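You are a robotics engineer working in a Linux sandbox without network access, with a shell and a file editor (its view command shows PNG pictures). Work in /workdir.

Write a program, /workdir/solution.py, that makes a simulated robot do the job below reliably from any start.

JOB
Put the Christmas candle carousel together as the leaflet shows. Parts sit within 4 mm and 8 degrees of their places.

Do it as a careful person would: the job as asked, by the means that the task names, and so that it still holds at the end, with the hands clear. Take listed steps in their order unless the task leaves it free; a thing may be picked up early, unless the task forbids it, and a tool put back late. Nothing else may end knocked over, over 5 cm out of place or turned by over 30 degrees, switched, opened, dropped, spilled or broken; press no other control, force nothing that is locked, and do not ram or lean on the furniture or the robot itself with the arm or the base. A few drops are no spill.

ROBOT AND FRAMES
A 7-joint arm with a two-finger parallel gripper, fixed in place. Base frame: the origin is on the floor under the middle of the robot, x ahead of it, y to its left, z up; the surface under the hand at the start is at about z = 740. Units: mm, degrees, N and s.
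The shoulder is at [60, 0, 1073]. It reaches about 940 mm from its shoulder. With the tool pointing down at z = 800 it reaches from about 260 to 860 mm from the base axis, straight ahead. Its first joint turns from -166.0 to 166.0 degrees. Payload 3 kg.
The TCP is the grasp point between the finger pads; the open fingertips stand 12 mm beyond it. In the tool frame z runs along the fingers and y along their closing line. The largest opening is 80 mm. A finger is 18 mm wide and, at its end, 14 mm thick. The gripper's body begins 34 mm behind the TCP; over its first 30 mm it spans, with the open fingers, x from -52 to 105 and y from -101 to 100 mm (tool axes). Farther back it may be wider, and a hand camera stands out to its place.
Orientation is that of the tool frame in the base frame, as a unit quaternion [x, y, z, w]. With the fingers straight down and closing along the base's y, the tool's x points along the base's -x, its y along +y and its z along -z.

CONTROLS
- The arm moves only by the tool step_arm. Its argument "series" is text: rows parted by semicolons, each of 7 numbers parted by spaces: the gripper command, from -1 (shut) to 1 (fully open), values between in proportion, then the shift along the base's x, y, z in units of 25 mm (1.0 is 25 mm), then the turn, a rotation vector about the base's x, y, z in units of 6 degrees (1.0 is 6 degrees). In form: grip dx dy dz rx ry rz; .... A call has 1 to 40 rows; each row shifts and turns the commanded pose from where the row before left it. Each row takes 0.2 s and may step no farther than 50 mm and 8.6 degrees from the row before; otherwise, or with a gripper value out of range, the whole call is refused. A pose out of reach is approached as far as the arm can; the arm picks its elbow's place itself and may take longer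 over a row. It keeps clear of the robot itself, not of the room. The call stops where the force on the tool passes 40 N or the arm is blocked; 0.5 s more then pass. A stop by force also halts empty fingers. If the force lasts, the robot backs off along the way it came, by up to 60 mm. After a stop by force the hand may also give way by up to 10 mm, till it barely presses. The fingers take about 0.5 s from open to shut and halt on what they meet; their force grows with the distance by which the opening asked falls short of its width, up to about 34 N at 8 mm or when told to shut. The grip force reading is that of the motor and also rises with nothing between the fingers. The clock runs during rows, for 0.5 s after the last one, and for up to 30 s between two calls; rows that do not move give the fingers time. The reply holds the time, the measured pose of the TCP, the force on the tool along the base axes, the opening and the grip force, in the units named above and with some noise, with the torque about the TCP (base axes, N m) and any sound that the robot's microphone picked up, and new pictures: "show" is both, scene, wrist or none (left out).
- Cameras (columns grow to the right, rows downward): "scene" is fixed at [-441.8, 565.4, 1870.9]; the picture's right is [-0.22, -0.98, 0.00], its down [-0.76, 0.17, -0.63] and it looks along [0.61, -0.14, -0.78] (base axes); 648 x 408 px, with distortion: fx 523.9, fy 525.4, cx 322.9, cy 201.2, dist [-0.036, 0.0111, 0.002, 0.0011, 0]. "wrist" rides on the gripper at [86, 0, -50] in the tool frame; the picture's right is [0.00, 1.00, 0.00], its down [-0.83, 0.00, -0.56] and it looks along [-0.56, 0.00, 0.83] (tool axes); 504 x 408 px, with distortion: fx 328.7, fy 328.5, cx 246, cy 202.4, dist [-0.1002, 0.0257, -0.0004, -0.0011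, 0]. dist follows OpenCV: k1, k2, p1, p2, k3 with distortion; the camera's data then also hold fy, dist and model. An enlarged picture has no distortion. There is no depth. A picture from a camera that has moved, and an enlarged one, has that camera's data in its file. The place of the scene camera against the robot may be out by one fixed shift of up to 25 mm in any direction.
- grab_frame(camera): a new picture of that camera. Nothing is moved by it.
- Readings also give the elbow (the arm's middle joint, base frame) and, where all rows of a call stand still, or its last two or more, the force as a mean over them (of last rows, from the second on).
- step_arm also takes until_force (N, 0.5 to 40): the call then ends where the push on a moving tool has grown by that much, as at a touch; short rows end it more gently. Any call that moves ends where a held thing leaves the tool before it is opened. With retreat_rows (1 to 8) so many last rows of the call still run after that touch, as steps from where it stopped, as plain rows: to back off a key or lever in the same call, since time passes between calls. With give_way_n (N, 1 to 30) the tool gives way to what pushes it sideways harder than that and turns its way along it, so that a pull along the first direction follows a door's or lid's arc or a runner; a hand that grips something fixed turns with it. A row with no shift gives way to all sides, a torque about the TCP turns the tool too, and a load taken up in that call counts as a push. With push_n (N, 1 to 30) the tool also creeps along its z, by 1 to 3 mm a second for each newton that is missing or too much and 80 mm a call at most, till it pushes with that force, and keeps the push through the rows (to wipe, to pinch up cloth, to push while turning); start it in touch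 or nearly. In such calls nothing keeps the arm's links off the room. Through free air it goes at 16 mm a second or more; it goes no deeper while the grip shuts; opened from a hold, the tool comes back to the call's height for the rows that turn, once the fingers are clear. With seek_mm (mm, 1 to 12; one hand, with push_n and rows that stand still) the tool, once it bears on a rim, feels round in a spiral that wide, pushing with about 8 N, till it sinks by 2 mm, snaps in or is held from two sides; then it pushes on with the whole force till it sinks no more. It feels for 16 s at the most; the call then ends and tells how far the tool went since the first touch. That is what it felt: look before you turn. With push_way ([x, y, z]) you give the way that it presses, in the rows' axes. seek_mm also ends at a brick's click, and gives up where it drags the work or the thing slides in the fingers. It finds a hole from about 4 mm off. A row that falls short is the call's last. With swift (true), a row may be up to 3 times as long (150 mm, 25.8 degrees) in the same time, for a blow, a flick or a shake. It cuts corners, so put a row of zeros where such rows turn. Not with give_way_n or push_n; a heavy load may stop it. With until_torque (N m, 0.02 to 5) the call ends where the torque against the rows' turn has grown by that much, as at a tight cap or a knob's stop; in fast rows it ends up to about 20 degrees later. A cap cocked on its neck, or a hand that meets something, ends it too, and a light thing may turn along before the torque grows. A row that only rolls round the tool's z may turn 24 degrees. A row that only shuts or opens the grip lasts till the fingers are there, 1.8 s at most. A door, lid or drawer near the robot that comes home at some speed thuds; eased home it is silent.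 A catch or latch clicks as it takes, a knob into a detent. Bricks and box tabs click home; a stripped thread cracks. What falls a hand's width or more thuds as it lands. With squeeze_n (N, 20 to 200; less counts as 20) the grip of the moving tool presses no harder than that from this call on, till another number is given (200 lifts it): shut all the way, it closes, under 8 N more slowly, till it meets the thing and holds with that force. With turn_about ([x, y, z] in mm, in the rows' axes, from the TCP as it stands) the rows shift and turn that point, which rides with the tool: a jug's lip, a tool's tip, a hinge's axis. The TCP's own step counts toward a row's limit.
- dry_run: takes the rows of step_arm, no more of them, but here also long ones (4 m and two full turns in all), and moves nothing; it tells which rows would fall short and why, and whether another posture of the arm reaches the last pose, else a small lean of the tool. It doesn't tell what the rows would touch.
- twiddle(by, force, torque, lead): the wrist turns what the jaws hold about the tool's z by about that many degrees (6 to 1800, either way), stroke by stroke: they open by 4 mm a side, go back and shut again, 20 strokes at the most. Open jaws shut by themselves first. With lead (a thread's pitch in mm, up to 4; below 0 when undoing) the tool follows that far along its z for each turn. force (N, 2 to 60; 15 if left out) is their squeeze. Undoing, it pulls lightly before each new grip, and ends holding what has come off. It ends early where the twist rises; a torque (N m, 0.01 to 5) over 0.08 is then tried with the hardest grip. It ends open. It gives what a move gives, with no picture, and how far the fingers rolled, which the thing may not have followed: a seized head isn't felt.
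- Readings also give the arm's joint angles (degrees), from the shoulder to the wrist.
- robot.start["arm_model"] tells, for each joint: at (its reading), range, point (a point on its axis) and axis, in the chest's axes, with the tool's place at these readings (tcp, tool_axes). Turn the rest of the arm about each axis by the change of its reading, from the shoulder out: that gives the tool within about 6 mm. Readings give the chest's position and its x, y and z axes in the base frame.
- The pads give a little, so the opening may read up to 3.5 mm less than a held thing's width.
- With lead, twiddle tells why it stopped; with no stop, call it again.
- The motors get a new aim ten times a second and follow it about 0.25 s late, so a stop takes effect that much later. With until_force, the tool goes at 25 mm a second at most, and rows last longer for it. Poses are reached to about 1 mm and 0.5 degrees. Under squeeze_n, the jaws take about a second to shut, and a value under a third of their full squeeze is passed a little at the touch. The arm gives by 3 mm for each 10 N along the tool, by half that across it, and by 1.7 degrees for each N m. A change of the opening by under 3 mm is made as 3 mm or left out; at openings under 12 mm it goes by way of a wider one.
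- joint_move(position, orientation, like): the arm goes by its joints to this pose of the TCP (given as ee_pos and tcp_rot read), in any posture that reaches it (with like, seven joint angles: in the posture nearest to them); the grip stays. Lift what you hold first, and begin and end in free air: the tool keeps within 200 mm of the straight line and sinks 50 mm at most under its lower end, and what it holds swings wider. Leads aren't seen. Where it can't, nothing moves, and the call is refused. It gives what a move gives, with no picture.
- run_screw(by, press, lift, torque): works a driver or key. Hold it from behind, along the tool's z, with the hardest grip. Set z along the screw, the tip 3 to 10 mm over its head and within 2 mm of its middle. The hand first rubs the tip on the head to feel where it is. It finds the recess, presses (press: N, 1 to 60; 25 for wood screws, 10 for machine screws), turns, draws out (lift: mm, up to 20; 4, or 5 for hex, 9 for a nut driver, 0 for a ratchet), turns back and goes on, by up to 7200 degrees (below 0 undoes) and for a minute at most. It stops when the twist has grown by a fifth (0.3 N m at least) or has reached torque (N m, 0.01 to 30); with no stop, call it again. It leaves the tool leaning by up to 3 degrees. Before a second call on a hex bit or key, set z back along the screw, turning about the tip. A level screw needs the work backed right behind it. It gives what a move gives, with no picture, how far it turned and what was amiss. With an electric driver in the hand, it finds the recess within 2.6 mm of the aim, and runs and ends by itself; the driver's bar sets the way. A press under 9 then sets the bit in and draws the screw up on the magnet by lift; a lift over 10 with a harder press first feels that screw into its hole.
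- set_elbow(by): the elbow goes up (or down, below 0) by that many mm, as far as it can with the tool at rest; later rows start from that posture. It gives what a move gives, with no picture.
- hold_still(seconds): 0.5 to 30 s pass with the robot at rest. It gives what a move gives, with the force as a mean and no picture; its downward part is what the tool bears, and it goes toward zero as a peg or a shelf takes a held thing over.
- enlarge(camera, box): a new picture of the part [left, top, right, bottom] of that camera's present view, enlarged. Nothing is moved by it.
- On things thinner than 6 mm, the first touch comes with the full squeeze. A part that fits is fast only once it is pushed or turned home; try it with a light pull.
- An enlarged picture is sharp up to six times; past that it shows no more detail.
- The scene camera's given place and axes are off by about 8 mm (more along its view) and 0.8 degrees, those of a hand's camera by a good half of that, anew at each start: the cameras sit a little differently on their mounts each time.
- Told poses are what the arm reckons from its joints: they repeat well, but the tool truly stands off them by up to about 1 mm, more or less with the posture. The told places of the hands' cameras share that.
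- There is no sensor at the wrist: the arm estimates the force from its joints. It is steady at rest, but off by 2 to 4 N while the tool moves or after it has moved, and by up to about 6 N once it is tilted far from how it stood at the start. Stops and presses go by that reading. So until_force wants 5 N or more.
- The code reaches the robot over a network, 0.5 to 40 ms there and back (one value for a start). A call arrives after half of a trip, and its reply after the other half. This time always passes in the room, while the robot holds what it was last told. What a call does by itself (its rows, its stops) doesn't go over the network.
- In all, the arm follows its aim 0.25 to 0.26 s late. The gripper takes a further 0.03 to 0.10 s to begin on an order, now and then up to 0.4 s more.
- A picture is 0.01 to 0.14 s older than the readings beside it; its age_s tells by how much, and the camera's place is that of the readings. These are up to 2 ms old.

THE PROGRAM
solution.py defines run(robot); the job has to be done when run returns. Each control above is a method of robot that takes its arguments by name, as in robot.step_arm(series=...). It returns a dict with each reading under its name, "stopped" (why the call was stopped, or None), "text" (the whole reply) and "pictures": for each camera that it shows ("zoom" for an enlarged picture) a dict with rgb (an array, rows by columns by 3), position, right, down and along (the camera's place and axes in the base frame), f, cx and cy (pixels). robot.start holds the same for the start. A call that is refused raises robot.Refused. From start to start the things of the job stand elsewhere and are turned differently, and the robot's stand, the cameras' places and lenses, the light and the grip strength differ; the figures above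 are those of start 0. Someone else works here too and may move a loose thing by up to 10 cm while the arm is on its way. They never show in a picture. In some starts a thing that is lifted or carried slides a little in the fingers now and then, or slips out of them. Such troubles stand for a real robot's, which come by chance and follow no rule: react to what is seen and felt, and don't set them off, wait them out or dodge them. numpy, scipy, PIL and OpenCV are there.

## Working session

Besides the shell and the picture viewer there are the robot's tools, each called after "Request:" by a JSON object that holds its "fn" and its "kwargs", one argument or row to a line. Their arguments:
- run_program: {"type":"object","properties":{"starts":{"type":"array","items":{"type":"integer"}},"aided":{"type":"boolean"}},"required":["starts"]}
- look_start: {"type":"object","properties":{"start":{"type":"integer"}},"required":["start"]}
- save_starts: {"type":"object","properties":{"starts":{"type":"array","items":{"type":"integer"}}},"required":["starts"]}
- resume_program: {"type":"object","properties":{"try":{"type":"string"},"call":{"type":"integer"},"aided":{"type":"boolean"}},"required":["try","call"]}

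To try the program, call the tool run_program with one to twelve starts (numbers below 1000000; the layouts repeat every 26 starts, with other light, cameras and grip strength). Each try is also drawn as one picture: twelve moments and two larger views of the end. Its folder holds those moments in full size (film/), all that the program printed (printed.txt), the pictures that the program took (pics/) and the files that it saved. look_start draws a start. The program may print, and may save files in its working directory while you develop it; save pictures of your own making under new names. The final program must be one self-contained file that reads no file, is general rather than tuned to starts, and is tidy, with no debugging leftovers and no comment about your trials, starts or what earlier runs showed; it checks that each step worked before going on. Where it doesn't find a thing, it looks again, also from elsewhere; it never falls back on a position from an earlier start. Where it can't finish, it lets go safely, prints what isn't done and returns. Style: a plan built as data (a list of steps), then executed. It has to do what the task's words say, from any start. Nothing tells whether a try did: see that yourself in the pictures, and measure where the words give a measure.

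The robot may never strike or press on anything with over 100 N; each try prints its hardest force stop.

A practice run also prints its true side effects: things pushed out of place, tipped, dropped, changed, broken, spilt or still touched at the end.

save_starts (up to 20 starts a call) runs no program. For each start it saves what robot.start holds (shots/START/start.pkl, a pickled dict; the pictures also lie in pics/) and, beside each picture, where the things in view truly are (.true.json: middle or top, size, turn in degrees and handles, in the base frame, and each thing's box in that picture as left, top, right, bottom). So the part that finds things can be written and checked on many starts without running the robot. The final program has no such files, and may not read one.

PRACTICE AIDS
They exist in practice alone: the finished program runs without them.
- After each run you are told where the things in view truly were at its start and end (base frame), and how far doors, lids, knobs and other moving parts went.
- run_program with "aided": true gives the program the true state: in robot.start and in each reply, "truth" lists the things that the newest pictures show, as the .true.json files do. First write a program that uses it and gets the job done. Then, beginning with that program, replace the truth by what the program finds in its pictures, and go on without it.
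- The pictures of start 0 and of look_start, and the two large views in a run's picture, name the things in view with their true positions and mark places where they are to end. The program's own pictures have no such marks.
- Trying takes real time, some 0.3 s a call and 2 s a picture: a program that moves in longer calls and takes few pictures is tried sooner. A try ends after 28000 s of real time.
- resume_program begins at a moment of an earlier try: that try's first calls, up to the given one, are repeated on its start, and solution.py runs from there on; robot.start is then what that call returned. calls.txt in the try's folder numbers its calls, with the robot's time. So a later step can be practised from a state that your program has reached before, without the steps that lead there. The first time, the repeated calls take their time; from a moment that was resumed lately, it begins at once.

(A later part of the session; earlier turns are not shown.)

```bash
cd /workdir/dev && cat p5_plan.py
```

```text
# ---------------------------------------------------------------- room to move

# Boxes that enclose the hand behind the fingers: x, y and z ranges in the tool's frame.
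BODY = [(-20, 20, -101, 101, -48, -34), (-25, 25, -101, 101, -75, -48), (-31, 31, -101, 101, -112, -75),
        (-52, -18, -18, 18, -81, -44), (74, 109, -13, 13, -83, -52), (20, 80, -5, 5, -97, -68),
        (-44, 44, -44, 44, -170, -108), (-25, 25, -87, -44, -150, -112)]
WANTED_GAPS = np.array([4.] * 4 + [12.] * len(BODY))
HOVER = 70.


def hand(opening):
    side = opening / 2
    finger = [(-9, 9, side, side + 14, -7, 12), (-11, 11, side + 2, side + 25, -34, -7)]
    return np.reshape(finger + [(a, b, -d, -c, e, f) for a, b, c, d, e, f in finger] + BODY, (-1, 3, 2))


def heights(tool, boxes):
    return tool[2, 3] - TABLE + (boxes * tool[2, :3, None]).min(2).sum(1)


def above(tool, height):
    """The pose drawn back as steeply upward as the plane of the fingers allows."""
    return shift(*height * unit(Z - tool[2, 1] * tool[:3, 1])) @ tool


class Room:
    """Things as obstacles for the hand, its load and the arm."""

    def __init__(self, arm, things):
        self.arm, self.points = arm, np.vstack([np.zeros(3)] + [thing.cloud for thing in things])
        self.tree = cKDTree(self.points)

    def hand_gaps(self, tool, boxes, within):
        points = apply(inverse(tool), self.points[((self.points - tool[:3, 3]) ** 2).sum(1) < (190 + within) ** 2])
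        low, high = boxes[..., 0], boxes[..., 1]
        points = points[((points > low.min(0) - within) & (points < high.max(0) + within)).all(1), None]
        gaps = np.linalg.norm(np.maximum(np.maximum(low - points, points - high), 0), axis=2)
        return np.minimum(gaps.min(0, initial=within), heights(tool, boxes))

    def arm_gaps(self, joints):
        centres, radii = self.arm.balls(joints)
        return (np.minimum(self.tree.query(centres)[0], centres[..., 2] - TABLE) - radii).min(1)

    def gap(self, points):
        return self.tree.query(points, distance_upper_bound=100)[0].min(initial=100)

    def costs(self, tools, opening):
        """How awkward it is to come down to each pose: infinite where there is no reach or no room."""
        tools, boxes, costs = np.reshape(tools, (-1, 4, 4)), hand(opening), np.full(len(tools), np.inf)
        some = np.flatnonzero([(heights(tool, boxes) >= WANTED_GAPS / 4).all() for tool in tools])
        if not len(some):
            return costs
        joints, reached = self.arm.solve(tools[some])
        reached &= self.arm.solve([above(tool, HOVER) for tool in tools[some]], joints)[1]
        costs[some] = np.where(reached & (self.arm_gaps(joints) > 5), self.arm.strain(joints), np.inf)
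        for i in np.flatnonzero(costs < np.inf):
            shares = np.ones(len(boxes))
            for height in (0, 12, 25, 45, 70, 110, 160, 220):
                shares = np.minimum(shares, self.hand_gaps(above(tools[i], height), boxes, 12) / WANTED_GAPS)
                if shares.min() < .25:
                    break
            costs[i] += (1 / shares - 1).sum() if shares.min() >= .25 else np.inf
        return costs

    def passable(self, path, opening, load):
        """Whether a path of joint angles keeps well clear; `load` holds points in the tool's frame."""
        boxes = hand(opening)
        return self.arm_gaps(path).min() > 15 and all(
            self.hand_gaps(tool, boxes, 25).min() >= 25 and self.gap(apply(tool, load)) > 25
            and apply(tool, load)[:, 2].min() > TABLE + 45 for tool in self.arm.forward(path)[0])


# ---------------------------------------------------------------- grips

# `pose` is the tool's pose in the frame of the part.
Grip = namedtuple('Grip', 'pose width opening squeeze cost')

# Height and width of the place where each round part is held.
STEMS = {'turntable': (125, 8), 'snowman': (38, 21), 'tree': (31, 24), 'candle': (48, 14), 'post': (86, 19),
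         'hub': (15, 58)}
TILTS = (0, 12, -12, 24, -24, 36, -36, 46, -46, 56)


def downward(x, y, z, yaw, tilt):
    return shift(x, y, z) @ turn(Z, yaw) @ DOWN @ turn(Y, tilt)


def tip_depth(tilt):
    """How far the fingertips' lowest corner lies below the TCP."""
    return 12 * np.cos(np.radians(tilt)) + 9 * abs(np.sin(np.radians(tilt)))


def fitting_grips(kind):
    """Grips from the part's top, with which it can be put in its seat."""
    if kind.shape is VANE:
        return [Grip(downward(2, 0, 12 + tip_depth(tilt), yaw, tilt), 9.4, 18, 34, abs(tilt) / 6)
                for tilt in TILTS[:5] for yaw in (0, 180)]
    if kind.shape is BRIDGE:
        return [Grip(downward(34, 0, 2 + tip_depth(tilt), 0, tilt), 28, 44, 34, abs(tilt) / 12)
                for tilt in TILTS if tilt > -20]
    height, width = STEMS[kind.name]
    return [Grip(downward(0, 0, max(height, 2 + tip_depth(tilt)), yaw, tilt), width, width + 15, 34, abs(tilt) / 15)
            for tilt in TILTS for yaw in range(0, 360 // kind.fold, 15)]


# Other places by which a vane can be pinched: closing axis, middle and width in its frame, and an added cost.
BLADE_FRAME = shift(z=10) @ turn(X, BLADE_PITCH)
ENDS = [(Z, (1, 0, 2), 32, 0)]
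OTHER_PINCHES = [
    (Y, (2, 0, 14), 9.4, 2), (X, (2, -2.5, 16), 18, 3), (X, (0, 0, -9), 8.8, 3), (X, (0, 0, -11.5), 8.8, 4),
    *((BLADE_FRAME[:3, 2], apply(BLADE_FRAME, (x, side * x / 7, 0)), 2.4, 4) for x in (45, 65) for side in (-1, 1))]


def pinches(thing, places):
    """Grips of a thing as it lies: square to each place, or more upright so that the fingers clear the table."""
    grips = []
    for axis, point, width, cost in places:
        closing, anchor = thing.pose[:3, :3] @ axis, apply(thing.pose, point)
        slope = np.degrees(np.arcsin(np.clip(closing[2], -1, 1)))
        rolls = {np.sign(slope) * max(abs(slope) - skew, 0) for skew in (0, 15, 32)}
        offsets = product((0, 3, -3, 6, -6), (6, 8.5)) if axis is X else [(0, 6)]
        for roll, side, tilt, (aside, depth) in product([r for r in rolls if abs(r) < 35], (0, 180), TILTS, offsets):
            skew = abs(slope - roll)
            opening = width + (14 if skew > 5 or width > 20 else 11)
            tool = (shift(*anchor) @ turn(Z, bearing(closing) - 90) @ turn(X, roll) @ downward(0, 0, 0, side, tilt)
                    @ shift(np.clip(tilt / 5, -4, 4) + aside, 0, -depth))
            tool = above(tool, max(0, 1.5 - heights(tool, hand(opening)[:4]).min()))
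            x, _, z = apply(inverse(tool), anchor)
            if abs(x) < 7.5 and z < 10.5:
                grips.append(Grip(inverse(thing.pose) @ tool, width, opening, 20,
                                  cost + abs(tilt) / 12 + skew / 6 + abs(aside) / 4 + (depth - 6) / 3))
    return grips


def direct_grips(thing):
    """Grips with which a part can go from where it lies to its seat."""
    if lean(thing.pose) < 40:
        return fitting_grips(thing.kind)
    if thing.kind.name not in STEMS:
        return []
    height, width = STEMS[thing.kind.name]
    return pinches(thing, [(Y, (0, 0, height), width, 0)])


# ---------------------------------------------------------------- choosing the next move

# A goal is a pose in which a part is let go, and the one in which it then rests; only a seat has a holder.
Goal = namedtuple('Goal', 'pose lands holder cost')
Move = namedtuple('Move', 'cost thing spin grip goals')

BLADE_EDGE = apply(BLADE_FRAME, [(*corner, -1.2) for corner in BLADE[:2]])
ON_EDGE = (shift(*BLADE_EDGE[0]) @ turn(unit(BLADE_EDGE[1] - BLADE_EDGE[0]), BLADE_PITCH - 90)
           @ shift(*-BLADE_EDGE[0]))
# Places round the vane rack where a blade can lie flat on it with its block hanging over.
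LEDGES = [turn(Z, side) @ shift(x, y, RACK_TOP) @ turn(Z, yaw) @ BLADE_FLAT for side in (0, 180)
          for x, y, yaw in [(-171, 0, -7)] + [(x, -41.5, yaw) for x in range(-125, 126, 25) for yaw in (83, 93)]]


class Planner:
    """Finds the easiest way to take a part and to put it down again."""

    def __init__(self, arm, world):
        self.arm, self.world, self.failed = arm, world, []

    def room(self, *leave, finished=False):
        """The known things as obstacles; `finished` adds the carousel as it is going to stand."""
        things = [thing for thing in self.world.things if thing not in leave]
        if finished:
            poses = {'base': self.world.all('base')[0].pose}
            for step in PLAN:
                things += [Thing(KINDS[step.part], poses[step.holder] @ seat) for seat in step.seats]
                poses[step.part] = things[-1].pose
        return Room(self.arm, things)

    def seats(self, step):
        return [Goal(shift(z=step.short) @ seat @ spin, seat @ spin, self.world.all(step.holder)[0], 0)
                for seat in self.world.seats(step) for spin in spins(KINDS[step.part])]

    @staticmethod
    def goal_costs(room, goals, grip):
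        return room.costs([goal.pose @ grip.pose for goal in goals], grip.width + 7) + [goal.cost for goal in goals]

    def moves(self, thing, grips, goals):
        """The best move of the thing to one of the goals, as a list that is empty if there is none."""
        if not grips or not goals:
            return []
        turns = spins(thing.kind) if lean(thing.pose) < 40 else [EYE]
        ways = list(product(grips, turns))
        tools = np.array([thing.pose @ spin @ grip.pose for grip, spin in ways])
        takes = np.array([grip.cost for grip, _ in ways], float)
        for failed in self.failed:
            takes += [8 * (distance(tool, failed) < 8 and angle_between(tool, failed) < 20) for tool in tools]
        here, there = self.room(), self.room(thing)
        for opening in {grip.opening for grip in grips}:
            some = [i for i, (grip, _) in enumerate(ways) if grip.opening == opening]
            takes[some] += here.costs(tools[some], opening)
        takes = takes.reshape(len(grips), -1)
        best = Move(np.inf, *[None] * 4)
        for i in np.argsort(takes.min(1)):
            if takes[i].min() < best.cost:
                cost = takes[i].min() + self.goal_costs(there, goals, grips[i]).min()
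                if cost < best.cost:
                    best = Move(cost, thing, turns[takes[i].argmin()], grips[i], goals)
        return [best] if best.thing else []

    def ledges(self, vane, seats, release):
        """Goals from which a vane comes to lie on the flat of its blade, where it can be taken for a seat."""
        racks, room = self.world.all('vane rack'), self.room(vane)
        others = self.room(vane, *racks)
        flats = [rack.pose @ ledge for rack in racks for ledge in LEDGES
                 if others.gap(apply(rack.pose @ ledge, VANE.cloud)) > 12]
        costs = np.min([room.costs([flat @ grip.pose for flat in flats], grip.opening) + grip.cost
                        + self.goal_costs(room, seats, grip).min(initial=np.inf if seats else 0)
                        for grip in fitting_grips(vane.kind)[:6]], 0)
        return [Goal(shift(z=.7) @ flat @ release, flat, None, cost) for flat, cost in zip(flats, costs) if cost < np.inf]

    @staticmethod
    def ease(room, thing):
        """The cost of the easiest grip with which the thing can go on toward its seat."""
        grips = fitting_grips(thing.kind) if lean(thing.pose) < 40 else pinches(thing, ENDS)
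        return min((room.costs([thing.pose @ spin @ grip.pose for spin in spins(thing.kind)], grip.opening).min()
                    + grip.cost for grip in grips if grip.cost < 2.5), default=np.inf)

    def clearings(self, thing, rest, step):
        """Poses of a thing in the widest clearings near it, turned in steps of so many degrees."""
        room = self.room(thing, finished=True)
        spots = GRID[::8, ::8][shrink(self.world.top, 20)[::8, ::8] > 0]
        spots = spots[np.abs(np.linalg.norm(spots - self.arm.shoulder[:2], axis=1) - 550) < 170]
        merits = (np.minimum(cKDTree(room.points[:, :2]).query(spots)[0], 110)
                  - np.linalg.norm(spots - thing.middle[:2], axis=1) / 15)
        poses = [on_table(*spot, yaw) @ shift(*-apply(rest, thing.shape.middle)[:2]) @ rest
                 for spot, yaw in product(spots[np.argsort(-merits)[:4]], range(0, 360, step))]
        return [pose for pose in poses if room.gap(apply(pose, thing.shape.cloud)) > 25]

    def free_spots(self, thing):
        """Goals on the bare table where the thing is easy to take again.

        A vane on its back or on its other side is only turned so far that it tips the rest of the way.
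        """
        room, rest = self.room(thing, finished=True), thing.kind.rests[0]
        roll = np.degrees(np.arctan2(*thing.pose[2, 1:3])) % 360 if thing.shape is VANE else 0
        rolls = (-112, -118, -124) if 120 < roll < 215 else (0, 6, 12) if 40 < roll <= 120 else ()
        releases = [(shift(z=height) @ lying_vane(roll), k + height / 4)
                    for k, roll in enumerate(rolls) for height in (.3, 8, 16, 24)] or [(shift(z=.3) @ rest, 0)]
        spots = [(pose, self.ease(room, Thing(thing.kind, pose))) for pose in self.clearings(thing, rest, 30)]
        return [Goal(pose @ inverse(rest) @ release, pose, None, ease + cost)
                for (pose, ease), (release, cost) in product(spots, releases) if ease < np.inf]

    def any_spots(self, thing):
        """Goals on the bare table for a thing in whatever way it hangs in the hand."""
        return [Goal(shift(z=height) @ pose, pose, None, height) for height in (0, 8, 20, 40)
                for pose in self.clearings(thing, resting(thing.shape, frame(axes=thing.pose[:3, :3])), 45)]

    def moves_aside(self, thing):
        """Moves that put a thing where it is easier to take."""
        if thing.shape is not VANE:
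            return self.moves(thing, direct_grips(thing), self.free_spots(thing))
        goals = self.free_spots(thing) if lean(thing.pose) > 55 else self.ledges(thing, [], EYE)
        return self.moves(thing, pinches(thing, ENDS + OTHER_PINCHES), goals)

    def neighbours(self, things):
        """The loose parts that stand close to any of these things."""
        return [other for step in PLAN for other in self.world.loose(step.part) if other not in things
                and any(np.linalg.norm(other.middle - thing.middle) < 130 for thing in things)]

    def boxed_in(self):
        """The loose parts that will be hard to take once the carousel stands."""
        room = self.room(finished=True)
        return [thing for thing in self.world.things if thing.shape in (BRIDGE, VANE)
                and self.ease(room, thing) > self.ease(self.room(), thing) + 3]

    def next_move(self, step):
        """A move to a seat if there is one, or else one that makes such a move possible."""
        loose, seats = self.world.loose(step.part), self.seats(step)
        loose = [thing for thing in loose if any(distance(thing.pose, seat.lands) < 25 for seat in seats)] or loose
        moves = [move for thing in loose for move in self.moves(thing, direct_grips(thing), seats)]
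        moves = moves or [move for vane in loose if vane.shape is VANE and vane.pose[2, 1] < -.85
                          for move in self.moves(vane, pinches(vane, ENDS), self.ledges(vane, seats, ON_EDGE))]
        moves = moves or [move for thing in loose for move in self.moves_aside(thing)]
        moves = moves or [move for thing in self.neighbours(loose) for move in self.moves_aside(thing)]
        if not moves:
            raise Trouble(f'no {step.part} can be taken', loose[0].middle[:2] if loose else None)
        return min(moves, key=lambda move: move.cost)
```

```bash
cd /workdir/dev && cat p6_job.py hook.py
```

```text
# ---------------------------------------------------------------- the job

# Views of the table: degrees off its middle, distance from the shoulder, slant and distance of the camera.
SURVEY = [(side, 480, 8, 440) for side in (45, 15, -15, -45)] + [(side, 760, 24, 460) for side in (-36, -12, 12, 36)]
SECOND_SURVEY = [(side, radius, 35, 420) for radius, sides in ((560, range(-54, 55, 27)), (800, range(45, -46, -18)))
                 for side in sides]
# Views of one place: heading, slant and distance of the camera.
ROUND_BASE = [(0, 34, 330), (-100, 34, 330), (-100, 10, 260), (0, 10, 260), (150, 10, 260), (150, 34, 330)]
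ROUND_POINT = [(-110, 28, 380), (0, 10, 380), (110, 28, 380)]
# Offsets with which a part is tried in its seat; the first axis is the one along which the camera judges worst.
NUDGES = [(0, 0), (1.4, 0), (-1.4, 0), (0, 1.4), (0, -1.4), (2.8, 0), (-2.8, 0)]
# Shares of a thing's edges that must be found for it to count as seen, and as seen well.
SEEN, GOOD = .4, .6


class Job:
    """Carries out the steps, looking before and after each move."""

    def __init__(self, robot):
        self.arm, self.world = Arm(robot), World()
        self.planner = Planner(self.arm, self.world)
        self.load = self.grip = self.held = None
        self.examined = []
        wrist = View(robot.start['pictures']['wrist'], self.arm.pose, self.arm.opening)
        self.camera = inverse(wrist.tool) @ wrist.pose
        self.heading = self.table_heading(View(robot.start['pictures']['scene'], self.arm.pose, self.arm.opening))

    def table_heading(self, scene):
        scene.sort_colours(table_tint([scene]))
        _, labels, sizes, _ = cv2.connectedComponentsWithStats(np.uint8(scene.colours['table']))
        top = scene.ground()[labels == 1 + sizes[1:, cv2.CC_STAT_AREA].argmax()]
        return bearing(cv2.minAreaRect(np.float32(top))[0] - self.arm.shoulder[:2])

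    def lost(self, thing, text):
        """Forgets where a thing is, and gives the trouble to raise."""
        self.world.things.remove(thing)
        return Trouble(f'the {thing.kind.name} {text}', thing.middle[:2])

    # ---- moving

    def check_load(self):
        if self.load and self.arm.now['stopped']:
            self.arm.wait(1)
        if self.load and self.arm.opening < min(self.grip.width / 2, 3):
            thing, self.load = self.load, None
            raise self.lost(thing, 'slipped out of the fingers')

    def carried(self):
        """Points of the load in the tool's frame."""
        return apply(self.load.local, self.load.shape.cloud[::3]) if self.load else np.zeros((1, 3))

    def line(self, tool, speed=150., **options):
        free = self.arm.line(tool, speed, **options)
        self.check_load()
        return free

    def raised(self, tool, joints, lift):
        """A reachable pose that much higher, drawn toward the shoulder or turned if need be, with its joint angles."""
        inward = unit((self.arm.shoulder - tool[:3, 3]) * (1, 1, 0))
        poses = [shift(*lift * (Z + share * inward)) @ tool @ turn(Z, angle)
                 for angle in (0, 10, -10) for share in (0, .2, .4, .7)]
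        joints, reached = self.arm.solve(poses, joints, margin=2)
        return (poses[reached.argmax()], joints[reached.argmax()]) if reached.any() else (None, None)

    def travel(self, tool):
        """Goes to a pose on the lowest way that clears everything."""
        arm, room, load = self.arm, self.planner.room(self.load), self.carried()
        ends = [(arm.aim, arm.joints), (tool, arm.solve([tool])[0][0])]
        lowest = [min(heights(pose, hand(arm.opening)).min(), apply(pose, load)[:, 2].min() - TABLE)
                  for pose, _ in ends]
        for level in range(70, 400, 40):
            (first, start), (last, end) = (self.raised(*end, max(0, level - low)) for end, low in zip(ends, lowest))
            if first is not None and last is not None and room.passable(between(start, end, 3), arm.opening, load):
                break
        else:
            raise Trouble('there is no clear way')
        arrived = distance(first, arm.aim) < 1 or self.line(first)
        for joints in np.linspace(start, end, int(np.abs(end - start)[:6].max() / 50) + 2)[1:]:
            arrived = arrived and arm.swing(joints)
            self.check_load()
        if not arrived or distance(tool, arm.aim) > 1 and not self.line(tool):
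            raise Trouble('the arm was stopped on its way')

    # ---- looking

    def look(self):
        """Takes a picture, and sees in it how the load lies in the hand."""
        view = View(self.arm.picture(), self.arm.pose, self.arm.opening)
        view.pose = view.pose @ self.world.mount
        self.check_load()
        if self.load:
            self.sight_load(view)
            view.near.append((self.load.shape, self.load.pose))
        return view if self.world.tint is None else self.world.take_in(view)

    def look_at(self, target, heading, slant, reach):
        """Pictures of a point, from as near the given side as the arm can get: one, or none."""
        heading += bearing(target - self.arm.shoulder)
        tools = [shift(*target) @ turn(Z, heading + aside) @ turn(Y, -slant - more)
                 @ frame((0, 0, reach + farther), np.c_[Y, X, -Z]) @ inverse(self.camera)
                 for farther in (0, 100) for more in (0, 12, 24) for aside in (0, 25, -25, 60, -60)]
        joints, reached = self.arm.solve(tools)
        room = self.planner.room(self.load)
        for tool, angles in zip(np.array(tools)[reached], joints[reached]):
            if room.passable(angles[None], 80, self.carried()):
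                self.travel(tool)
                if not self.load and self.arm.jaws < 79:
                    self.arm.grip(80)
                return [self.look()]
        return []

    def look_round(self, target, ways):
        return [view for way in ways for view in self.look_at(target, *way)]

    def sweep(self, places):
        centre = on_table(*self.arm.shoulder[:2], self.heading)
        return [view for side, radius, slant, reach in places
                for view in self.look_at(apply(centre @ turn(Z, side), (radius, 0, 0)), 0, slant, reach)]

    def survey(self):
        """Finds the table and the base, calibrates the camera on the base, and then finds the rest."""
        world = self.world
        world.things, world.mount = [], EYE
        self.line(shift(z=max(0, TABLE + 350 - self.arm.aim[2, 3])) @ self.arm.aim)
        views = self.sweep(SURVEY)
        world.map_table(views)
        for name in ('base', 'leaflet', 'turntable'):
            world.find(KINDS[name], views)
        close = [view for base in world.all('base') for view in self.look_round(base.middle, ROUND_BASE)]
        if not close or not world.calibrate(close):
            return False
        views += close
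        for view in views:
            view.pose = view.pose @ world.mount
        world.things = world.all('base')
        world.map_table(views)
        if not world.find_all(views, fallen=False):
            world.find_all(views + self.sweep(SECOND_SURVEY))
        return True

    def search(self, place):
        """Looks round a place, and then all over the table, until nothing is missing."""
        views = self.look_round(np.r_[place, TABLE + 10], ROUND_POINT)
        for places in (SURVEY, SECOND_SURVEY):
            if views and self.world.update(views):
                return
            views += self.sweep(places)
        self.world.update(views)

    def first_doubt(self, place):
        """Whether a place has not been looked over for a doubt before."""
        new = all(np.linalg.norm(place - other) > 60 for other in self.examined)
        self.examined += [place] * new
        return new

    def check_room(self, view):
        """Raises a trouble where something unknown is seen round the hand."""
        if len(self.world.strays(view)):
            self.world.touch_up(view)
        for place in self.world.strays(view):
            if self.first_doubt(place):
                raise Trouble('something has been moved', place)

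    def match(self, thing, views, spread, starts, pivot):
        """The best fit of a thing, with all that it carries, near its known pose."""
        shape, cover, fits = self.world.whole(thing), self.world.cover(*self.world.rigid(thing)), []
        for start in starts:
            pose = pivot @ start @ inverse(pivot) @ thing.pose
            fit = refine(shape, pose, views, spread, cover, pivot @ start, reaches=(12, 8, 5, 3, 2))
            fits.append(fit._replace(support=fit.support - (.02 + 6 / (fit.count + 6)) * bool(fits)))
            if fits[0].support > GOOD:
                break
        return max(fits, key=lambda fit: fit.support)

    def sight(self, thing, *arguments):
        """Takes over the best fit if the pictures bear it out; gives its support."""
        fit = self.match(thing, *arguments)
        note('  sight', thing.kind.name, fit.pose, fit.support, fit.count)
        if fit.support > SEEN:
            thing.pose = fit.pose
        return fit.support

    def sight_loose(self, thing, view):
        starts = [shift(x, y) for x, y in ((0, 0), (5, 0), (-5, 0), (0, 5), (0, -5))]
        pivot = frame(thing.middle) @ turn(Z, bearing(thing.pose[:3, 0]))
        spread = [4, 4, .3, .3, .3, 5 * (thing.kind.fold != ROUND or lean(thing.pose) > 40)]
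        if thing.shape is VANE:
            starts += [turn(axis, angle) for axis in (X, Z) for angle in (10, -10)]
            pivot[:3, 3], spread = thing.pose[:3, 3], [4, 4, .7, 2.5, 2, 5]
        support = self.sight(thing, [view], spread, starts, pivot)
        fill = self.world.fill(thing.shape, thing.pose, {view: self.world.evidence(thing.kind, view, thing)})
        if support <= SEEN or fill < -.1 or thing.shape is VANE and support < .55 and self.first_doubt(thing.middle[:2]):
            raise self.lost(thing, 'is not where it was')
        if thing.shape in ROTORS:
            self.world.spin(thing, [view])

    def sight_load(self, view):
        """Fits the load close to where it was gripped, unless it has plainly slid."""
        load, tool = self.load, self.arm.pose
        down = tool[:3, :3].T @ -Z
        starts = [shift(*slide * down) @ turn(Y, angle) for slide in (0, 5, 10, 16) for angle in (0, 12, -12, 24, -24)]
        starts += [turn(X, roll) @ turn(Y, angle) for roll in (14, -14, 28, -28) for angle in (0, 10, -10)]
        slid = self.match(load, [view], [1.5, 1, 3, 3, 4, 3], starts, tool)
        load.local = self.held
        if slid.support > max(SEEN, self.sight(load, [view], [.6, .5, 1.5, 1.5, 1, 2], [EYE], tool) + .05):
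            load.pose = slid.pose
            note('  slid', inverse(self.held) @ load.local, slid.support)
            self.held = load.local

    def sight_holder(self, holder, view):
        """Fits the thing that is to take a part, unless too little of it shows; tells whether it is still there."""
        if len(view.outline(holder.shape, holder.pose, self.world.cover(holder))[0]) < 80:
            return True
        if holder.shape in ROTORS:
            self.world.spin(holder, [view])
        return self.sight(holder, [view], PLAY[holder.shape], [EYE], holder.pose) > SEEN

    def sight_fitted(self, thing, views):
        spread = [1.5, 1.5, 1, 2, 2, 5 * (thing.kind.fold != ROUND)]
        starts = [shift(z=height) for height in (0, 4, 8)]
        return self.sight(thing, views, spread, starts, frame(thing.pose[:3, 3])) > SEEN

    # ---- handling

    def take(self, move):
        """Picks a part up; declines if it is found too far from where the move was planned for."""
        arm, thing, grip = self.arm, move.thing, move.grip
        planned = thing.pose @ move.spin
        arm.grip(grip.opening)
        self.travel(above(planned @ grip.pose, HOVER))
        view = self.look()
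        self.sight_loose(thing, view)
        self.check_room(view)
        thing.pose = like(thing.kind, thing.pose, planned)
        turned = rotation_between(planned, thing.pose)
        if distance(planned, thing.pose) > 6 or abs(turned[2]) > 10 or np.hypot(*turned[:2]) > 6:
            return False
        tool = turn(Z, turned[2]) @ planned @ grip.pose
        tool[:2, 3] = (thing.pose @ grip.pose)[:2, 3]
        if self.line(above(tool, 40)) and (self.line(tool, 25, until_force=10) or distance(tool, arm.pose) < 2.5):
            arm.grip(0, squeeze_n=grip.squeeze)
            note('  gripped', arm.opening, arm.pose)
            if max(grip.width - 4, 1) < arm.opening < grip.width + 5:
                thing.attach(arm)
                thing.local = shift(y=-(thing.local @ grip.pose)[1, 3]) @ thing.local
                self.load, self.grip, self.held = thing, grip, thing.local
                self.line(above(tool, 25), 50)
                self.line(above(tool, HOVER))
                self.look()
                return True
            arm.grip(grip.opening)
        self.planner.failed.append(tool)
        self.line(above(tool, HOVER))
        raise self.lost(thing, 'could not be gripped')

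    def choose(self, goals):
        """The easiest goal for the part as it really lies in the hand, or None."""
        grip = self.grip._replace(pose=inverse(self.load.local))
        costs = self.planner.goal_costs(self.planner.room(self.load), goals, grip)
        return goals[costs.argmin()] if (costs < np.inf).any() else None

    def let_go(self, pose):
        thing, self.load = self.load, None
        self.arm.grip(max(self.grip.width, self.arm.opening) + 7)
        thing.holder = None
        thing.pose = pose
        self.line(above(self.arm.aim, 25), 50)
        self.line(above(self.arm.aim, HOVER - 25))

    def set_down(self, goal):
        def tool(height):
            return shift(z=height) @ goal.pose @ inverse(self.load.local)

        self.travel(tool(45))
        self.check_room(self.look())
        if self.choose([goal]):
            self.line(tool(12))
            self.line(tool(0), 15, until_force=7)
            self.let_go(goal.lands)

    def insert(self, step, goal):
        """Puts the part in the hand in its seat, and sees where it has come to rest."""
        thing, holder = self.load, goal.holder
        seat = inverse(holder.pose) @ goal.lands

        def tool(height):
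            return shift(z=height) @ holder.pose @ seat @ inverse(thing.local)

        def align():
            view, planned = self.look(), holder.pose @ seat
            if not self.sight_holder(holder, view) or distance(planned, holder.pose @ seat) > 10:
                raise Trouble(f'the {holder.kind.name} is not where it was', holder.pose[:2, 3])
            return view

        self.travel(tool(step.depth + 35))
        self.check_room(align())
        if not self.choose([goal._replace(pose=shift(z=step.short) @ holder.pose @ seat)]):
            return
        for nudge in NUDGES:
            self.line(tool(step.depth + 10), 25, until_force=12)
            offset = shift(*apply(turn(Z, bearing(align().pose[:3, 1])), (*nudge, 0)))
            if self.line(offset @ tool(step.depth + 3), 25, until_force=12):
                self.line(offset @ tool(step.short), 15, until_force=7)
            left = self.arm.pose[2, 3] - tool(step.short)[2, 3]
            note('  inserted', left, np.array(nudge), np.array(self.arm.now['ft_force']), self.arm.pose)
            if left < min(5, .45 * (step.depth - step.short)):
                break
        else:
            self.line(tool(step.depth + 35), 60)
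            self.unload()
            raise Trouble(f'the {step.part} does not go in', holder.pose[:2, 3])
        self.let_go(holder.pose @ seat)
        views = [self.look()]
        self.sight_holder(holder, views[0])
        thing.pose = holder.pose @ seat @ (DROOP if thing.shape is VANE else EYE)
        if not (self.sight_fitted(thing, views) and self.seat_of(thing, step) is not None):
            if not self.sight_fitted(thing, views + self.look_round(thing.middle, ROUND_POINT)):
                raise self.lost(thing, 'is not in its seat')
        if thing.shape in ROTORS:
            self.world.spin(thing, views)

    def seat_of(self, thing, step, slack=1.):
        """The empty seat in which a loose part rests, or None."""
        for seat in self.world.seats(step):
            if distance(seat, thing.pose) < 12 and slack == 1: note('  seat', distance(seat, thing.pose), lean(inverse(seat) @ thing.pose))
            if distance(seat, thing.pose) < 4 * slack and lean(inverse(seat) @ thing.pose) < 8 * slack:
                return seat
        return None

    def press(self, vane, seat):
        """Pushes a vane home with the shut fingers, since pulling it would lift the hub."""
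        tools = [seat @ downward(4, 0, 29.5, yaw, 0) for yaw in (0, 180)]
        tool = tools[self.planner.room(*self.world.family(self.world.all('hub')[0]), vane).costs(tools, 0).argmin()]
        self.arm.grip(0, squeeze_n=20)
        self.travel(above(tool, 40))
        self.line(tool, 15, until_force=6)
        note('press', self.arm.pose[2, 3] - tool[2, 3])
        self.line(above(tool, HOVER), 60)
        vane.pose = seat

    def unload(self):
        """Puts the part in the hand down, if possible where it is easy to take again."""
        planner, thing = self.planner, self.load
        goal = self.choose(planner.free_spots(thing))
        if not goal and thing.shape is VANE:
            goal = self.choose(planner.ledges(thing, [], EYE))
        goal = goal or self.choose(planner.any_spots(thing))
        if not goal:
            raise Trouble(f'there is no place for the {thing.kind.name}')
        note('unload', goal.pose)
        self.set_down(goal)

    def carry_out(self, move, step=None):
        """Takes a part and brings it to the best of the move's goals."""
        note('move', move.thing.kind.name, move.grip.width, move.cost, move.thing.pose, 'tool', move.thing.pose @ move.spin @ move.grip.pose)
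        if self.take(move):
            self.deliver(move.goals, step)

    def deliver(self, goals, step):
        goal = self.choose(goals)
        if not goal:
            self.unload()
        elif goal.holder:
            self.insert(step, goal)
        else:
            self.set_down(goal)

    # ---- steps; each of these makes one move and tells whether its aim has been reached

    def clear(self):
        """Puts aside the parts that the carousel would box in."""
        if self.load:
            self.unload()
            return False
        for thing in self.planner.boxed_in():
            for move in self.planner.moves_aside(thing):
                self.carry_out(move)
                return False
        return True

    def advance(self, step):
        for thing in self.world.loose(step.part):
            seat = self.seat_of(thing, step, slack=3)
            if seat is not None and self.seat_of(thing, step) is None and thing.shape is VANE and not self.load:
                self.press(thing, seat)
            if self.seat_of(thing, step) is not None:
                thing.pose = seat @ (DROOP if thing.shape is VANE else turn(Z, bearing((inverse(seat) @ thing.pose)[:3, 0])))
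                thing.attach(self.world.all(step.holder)[0])
                print(f'Fitted: {step.part}')
        if self.load:
            self.deliver(self.planner.seats(step) if self.load.kind.name == step.part else [], step)
        elif self.world.seats(step):
            self.carry_out(self.planner.next_move(step), step)
        else:
            return True
        return False

    def inspect(self):
        """Looks at the carousel from all round, and forgets the parts that are not seen in their seats."""
        world, (base,) = self.world, self.world.all('base')
        views = self.look_round(base.middle + 70 * Z, ROUND_POINT)
        world.follow(views)
        for thing in world.family(base)[1:]:
            fit = world.settle(thing.kind, thing.pose, views, thing)
            note('inspect', thing.kind.name, fit.support, fit.count, distance(fit.pose, thing.pose))
            if fit.count > 60 and fit.support < .3 and world.family(thing) == [thing]:
                world.things.remove(thing)
        return True

    def persist(self, tries, action, *arguments):
        """Repeats an action until it reaches its aim, looking round after each trouble; tells whether it did."""
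        place = None
        for _ in range(tries):
            try:
                if place is not None and self.world.all('base'):
                    self.search(place)
                place = None
                if action(*arguments):
                    return True
            except Trouble as trouble:
                note('TROUBLE', trouble)
                print(f'Looking again: {trouble}')
                place = self.arm.aim[:2, 3] if trouble.place is None else trouble.place
        return False

    def withdraw(self):
        """Puts down what the hand holds and lifts the hand clear."""
        if self.load:
            self.unload()
            return False
        if self.arm.aim[2, 3] < TABLE + 300:
            self.travel(on_table(*self.arm.shoulder[:2], self.heading) @ downward(450, 0, 350, 0, 0))
        return True


def run(robot):
    job = Job(robot)
    if job.persist(3, job.survey):
        job.persist(10, job.clear)
        for _ in range(2):
            if not all(job.persist(10 + 6 * len(step.seats), job.advance, step) for step in PLAN):
                break
            if job.persist(2, job.inspect) and not any(job.world.seats(step) for step in PLAN):
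                break
    job.persist(5, job.withdraw)
    left = [step.part for step in PLAN if job.world.seats(step) or not job.world.all(step.holder)]
    print(f'Not done: {", ".join(left)}' if left else 'The carousel is put together.')
# ---- development hooks
import pickle, time, traceback
np.set_printoptions(precision=2, suppress=True, linewidth=200)
OUT = []; LOG = []; SHOTS = []; CTX = {}
def fmt(a):
    if isinstance(a,np.ndarray) and a.shape==(4,4):
        y,p,r=Rotation.from_matrix(a[:3,:3]).as_euler('ZYX',degrees=True) if abs(a[2,0])<.9999 else (bearing(a[:3,2]),90,0)
        return f'({a[0,3]:.1f} {a[1,3]:.1f} {a[2,3]:.1f}|{y:.1f} {p:.1f} {r:.1f})'
    if isinstance(a,np.ndarray): return str(np.round(a,1))
    return f'{a:.2f}' if isinstance(a,(float,np.floating)) else str(a)
def note(*a): LOG.append(f"{CTX.get('calls',0):4d} "+' '.join(map(fmt,a)))
class Spy:
    def __init__(s,r): s.r=r; s.start=r.start; s.Refused=r.Refused
    def __getattr__(s,k):
        f=getattr(s.r,k)
        def g(**kw):
            CTX['calls']=CTX.get('calls',0)+1
            try: out=f(**kw)
            except s.Refused as e: note('REFUSED',k,str(e)[:200]); raise
            if out.get('stopped') and not kw.get('until_force'): note('STOP',k,out['stopped'],np.array(out['ee_pos']))
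            elif out.get('stopped'): note('  stop',out['stopped'][8:18],np.array(out['ft_force']),np.array(out['ee_pos']))
            for line in out.get('text','').split('\n'):
                if 'sound' in line.lower() or 'heard' in line.lower(): note('SOUND',line[:150])
            if k=='grab_frame': CTX['truth']=out.get('truth'); CTX['pic']=out['pictures'][kw['camera']]
            return out
        return g
_look=Job.look
def look(self):
    try: return _look(self)
    finally:
        p=dict(CTX['pic']); p['rgb']=cv2.imencode('.png',p['rgb'])[1]
        th=self.world.things
        SHOTS.append(dict(call=CTX['calls'],pic=p,pose=self.arm.pose,opening=self.arm.opening,joints=self.arm.joints,mount=self.world.mount,tint=self.world.tint,truth=CTX['truth'],
            things=[(t.kind.name,t.pose,'hand' if t.holder is self.arm else th.index(t.holder) if t.holder in th else None) for t in th]))
        note(f'  look #{len(SHOTS)-1}')
Job.look=look
_init=Job.__init__
def init(self,robot): _init(self,robot); CTX['job']=self
Job.__init__=init
_run=run
def run(robot):
    t=time.process_time(); t0=time.time()
    global print
    say=print; print=lambda *a: OUT.append(' '.join(map(str,a)))
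    try: _run(Spy(robot))
    except Exception: OUT.append(traceback.format_exc()[-350:])
    print=say
    note('END cpu',time.process_time()-t,'wall',time.time()-t0)
    open('log.txt','w').write('\n'.join(LOG)+'\n')
    pickle.dump(dict(shots=SHOTS,top=CTX['job'].world.top,start={k:v for k,v in robot.start.items() if k!='pictures'}),open('shots.pkl','wb'))
    print(LOG[-1],'|',OUT[-1:],'| flags:',[' '.join(l.replace('TROUBLE','').split())[:42] for l in LOG if l.split()[1] in ('STOP','REFUSED','TROUBLE','SOUND')][:6])
```

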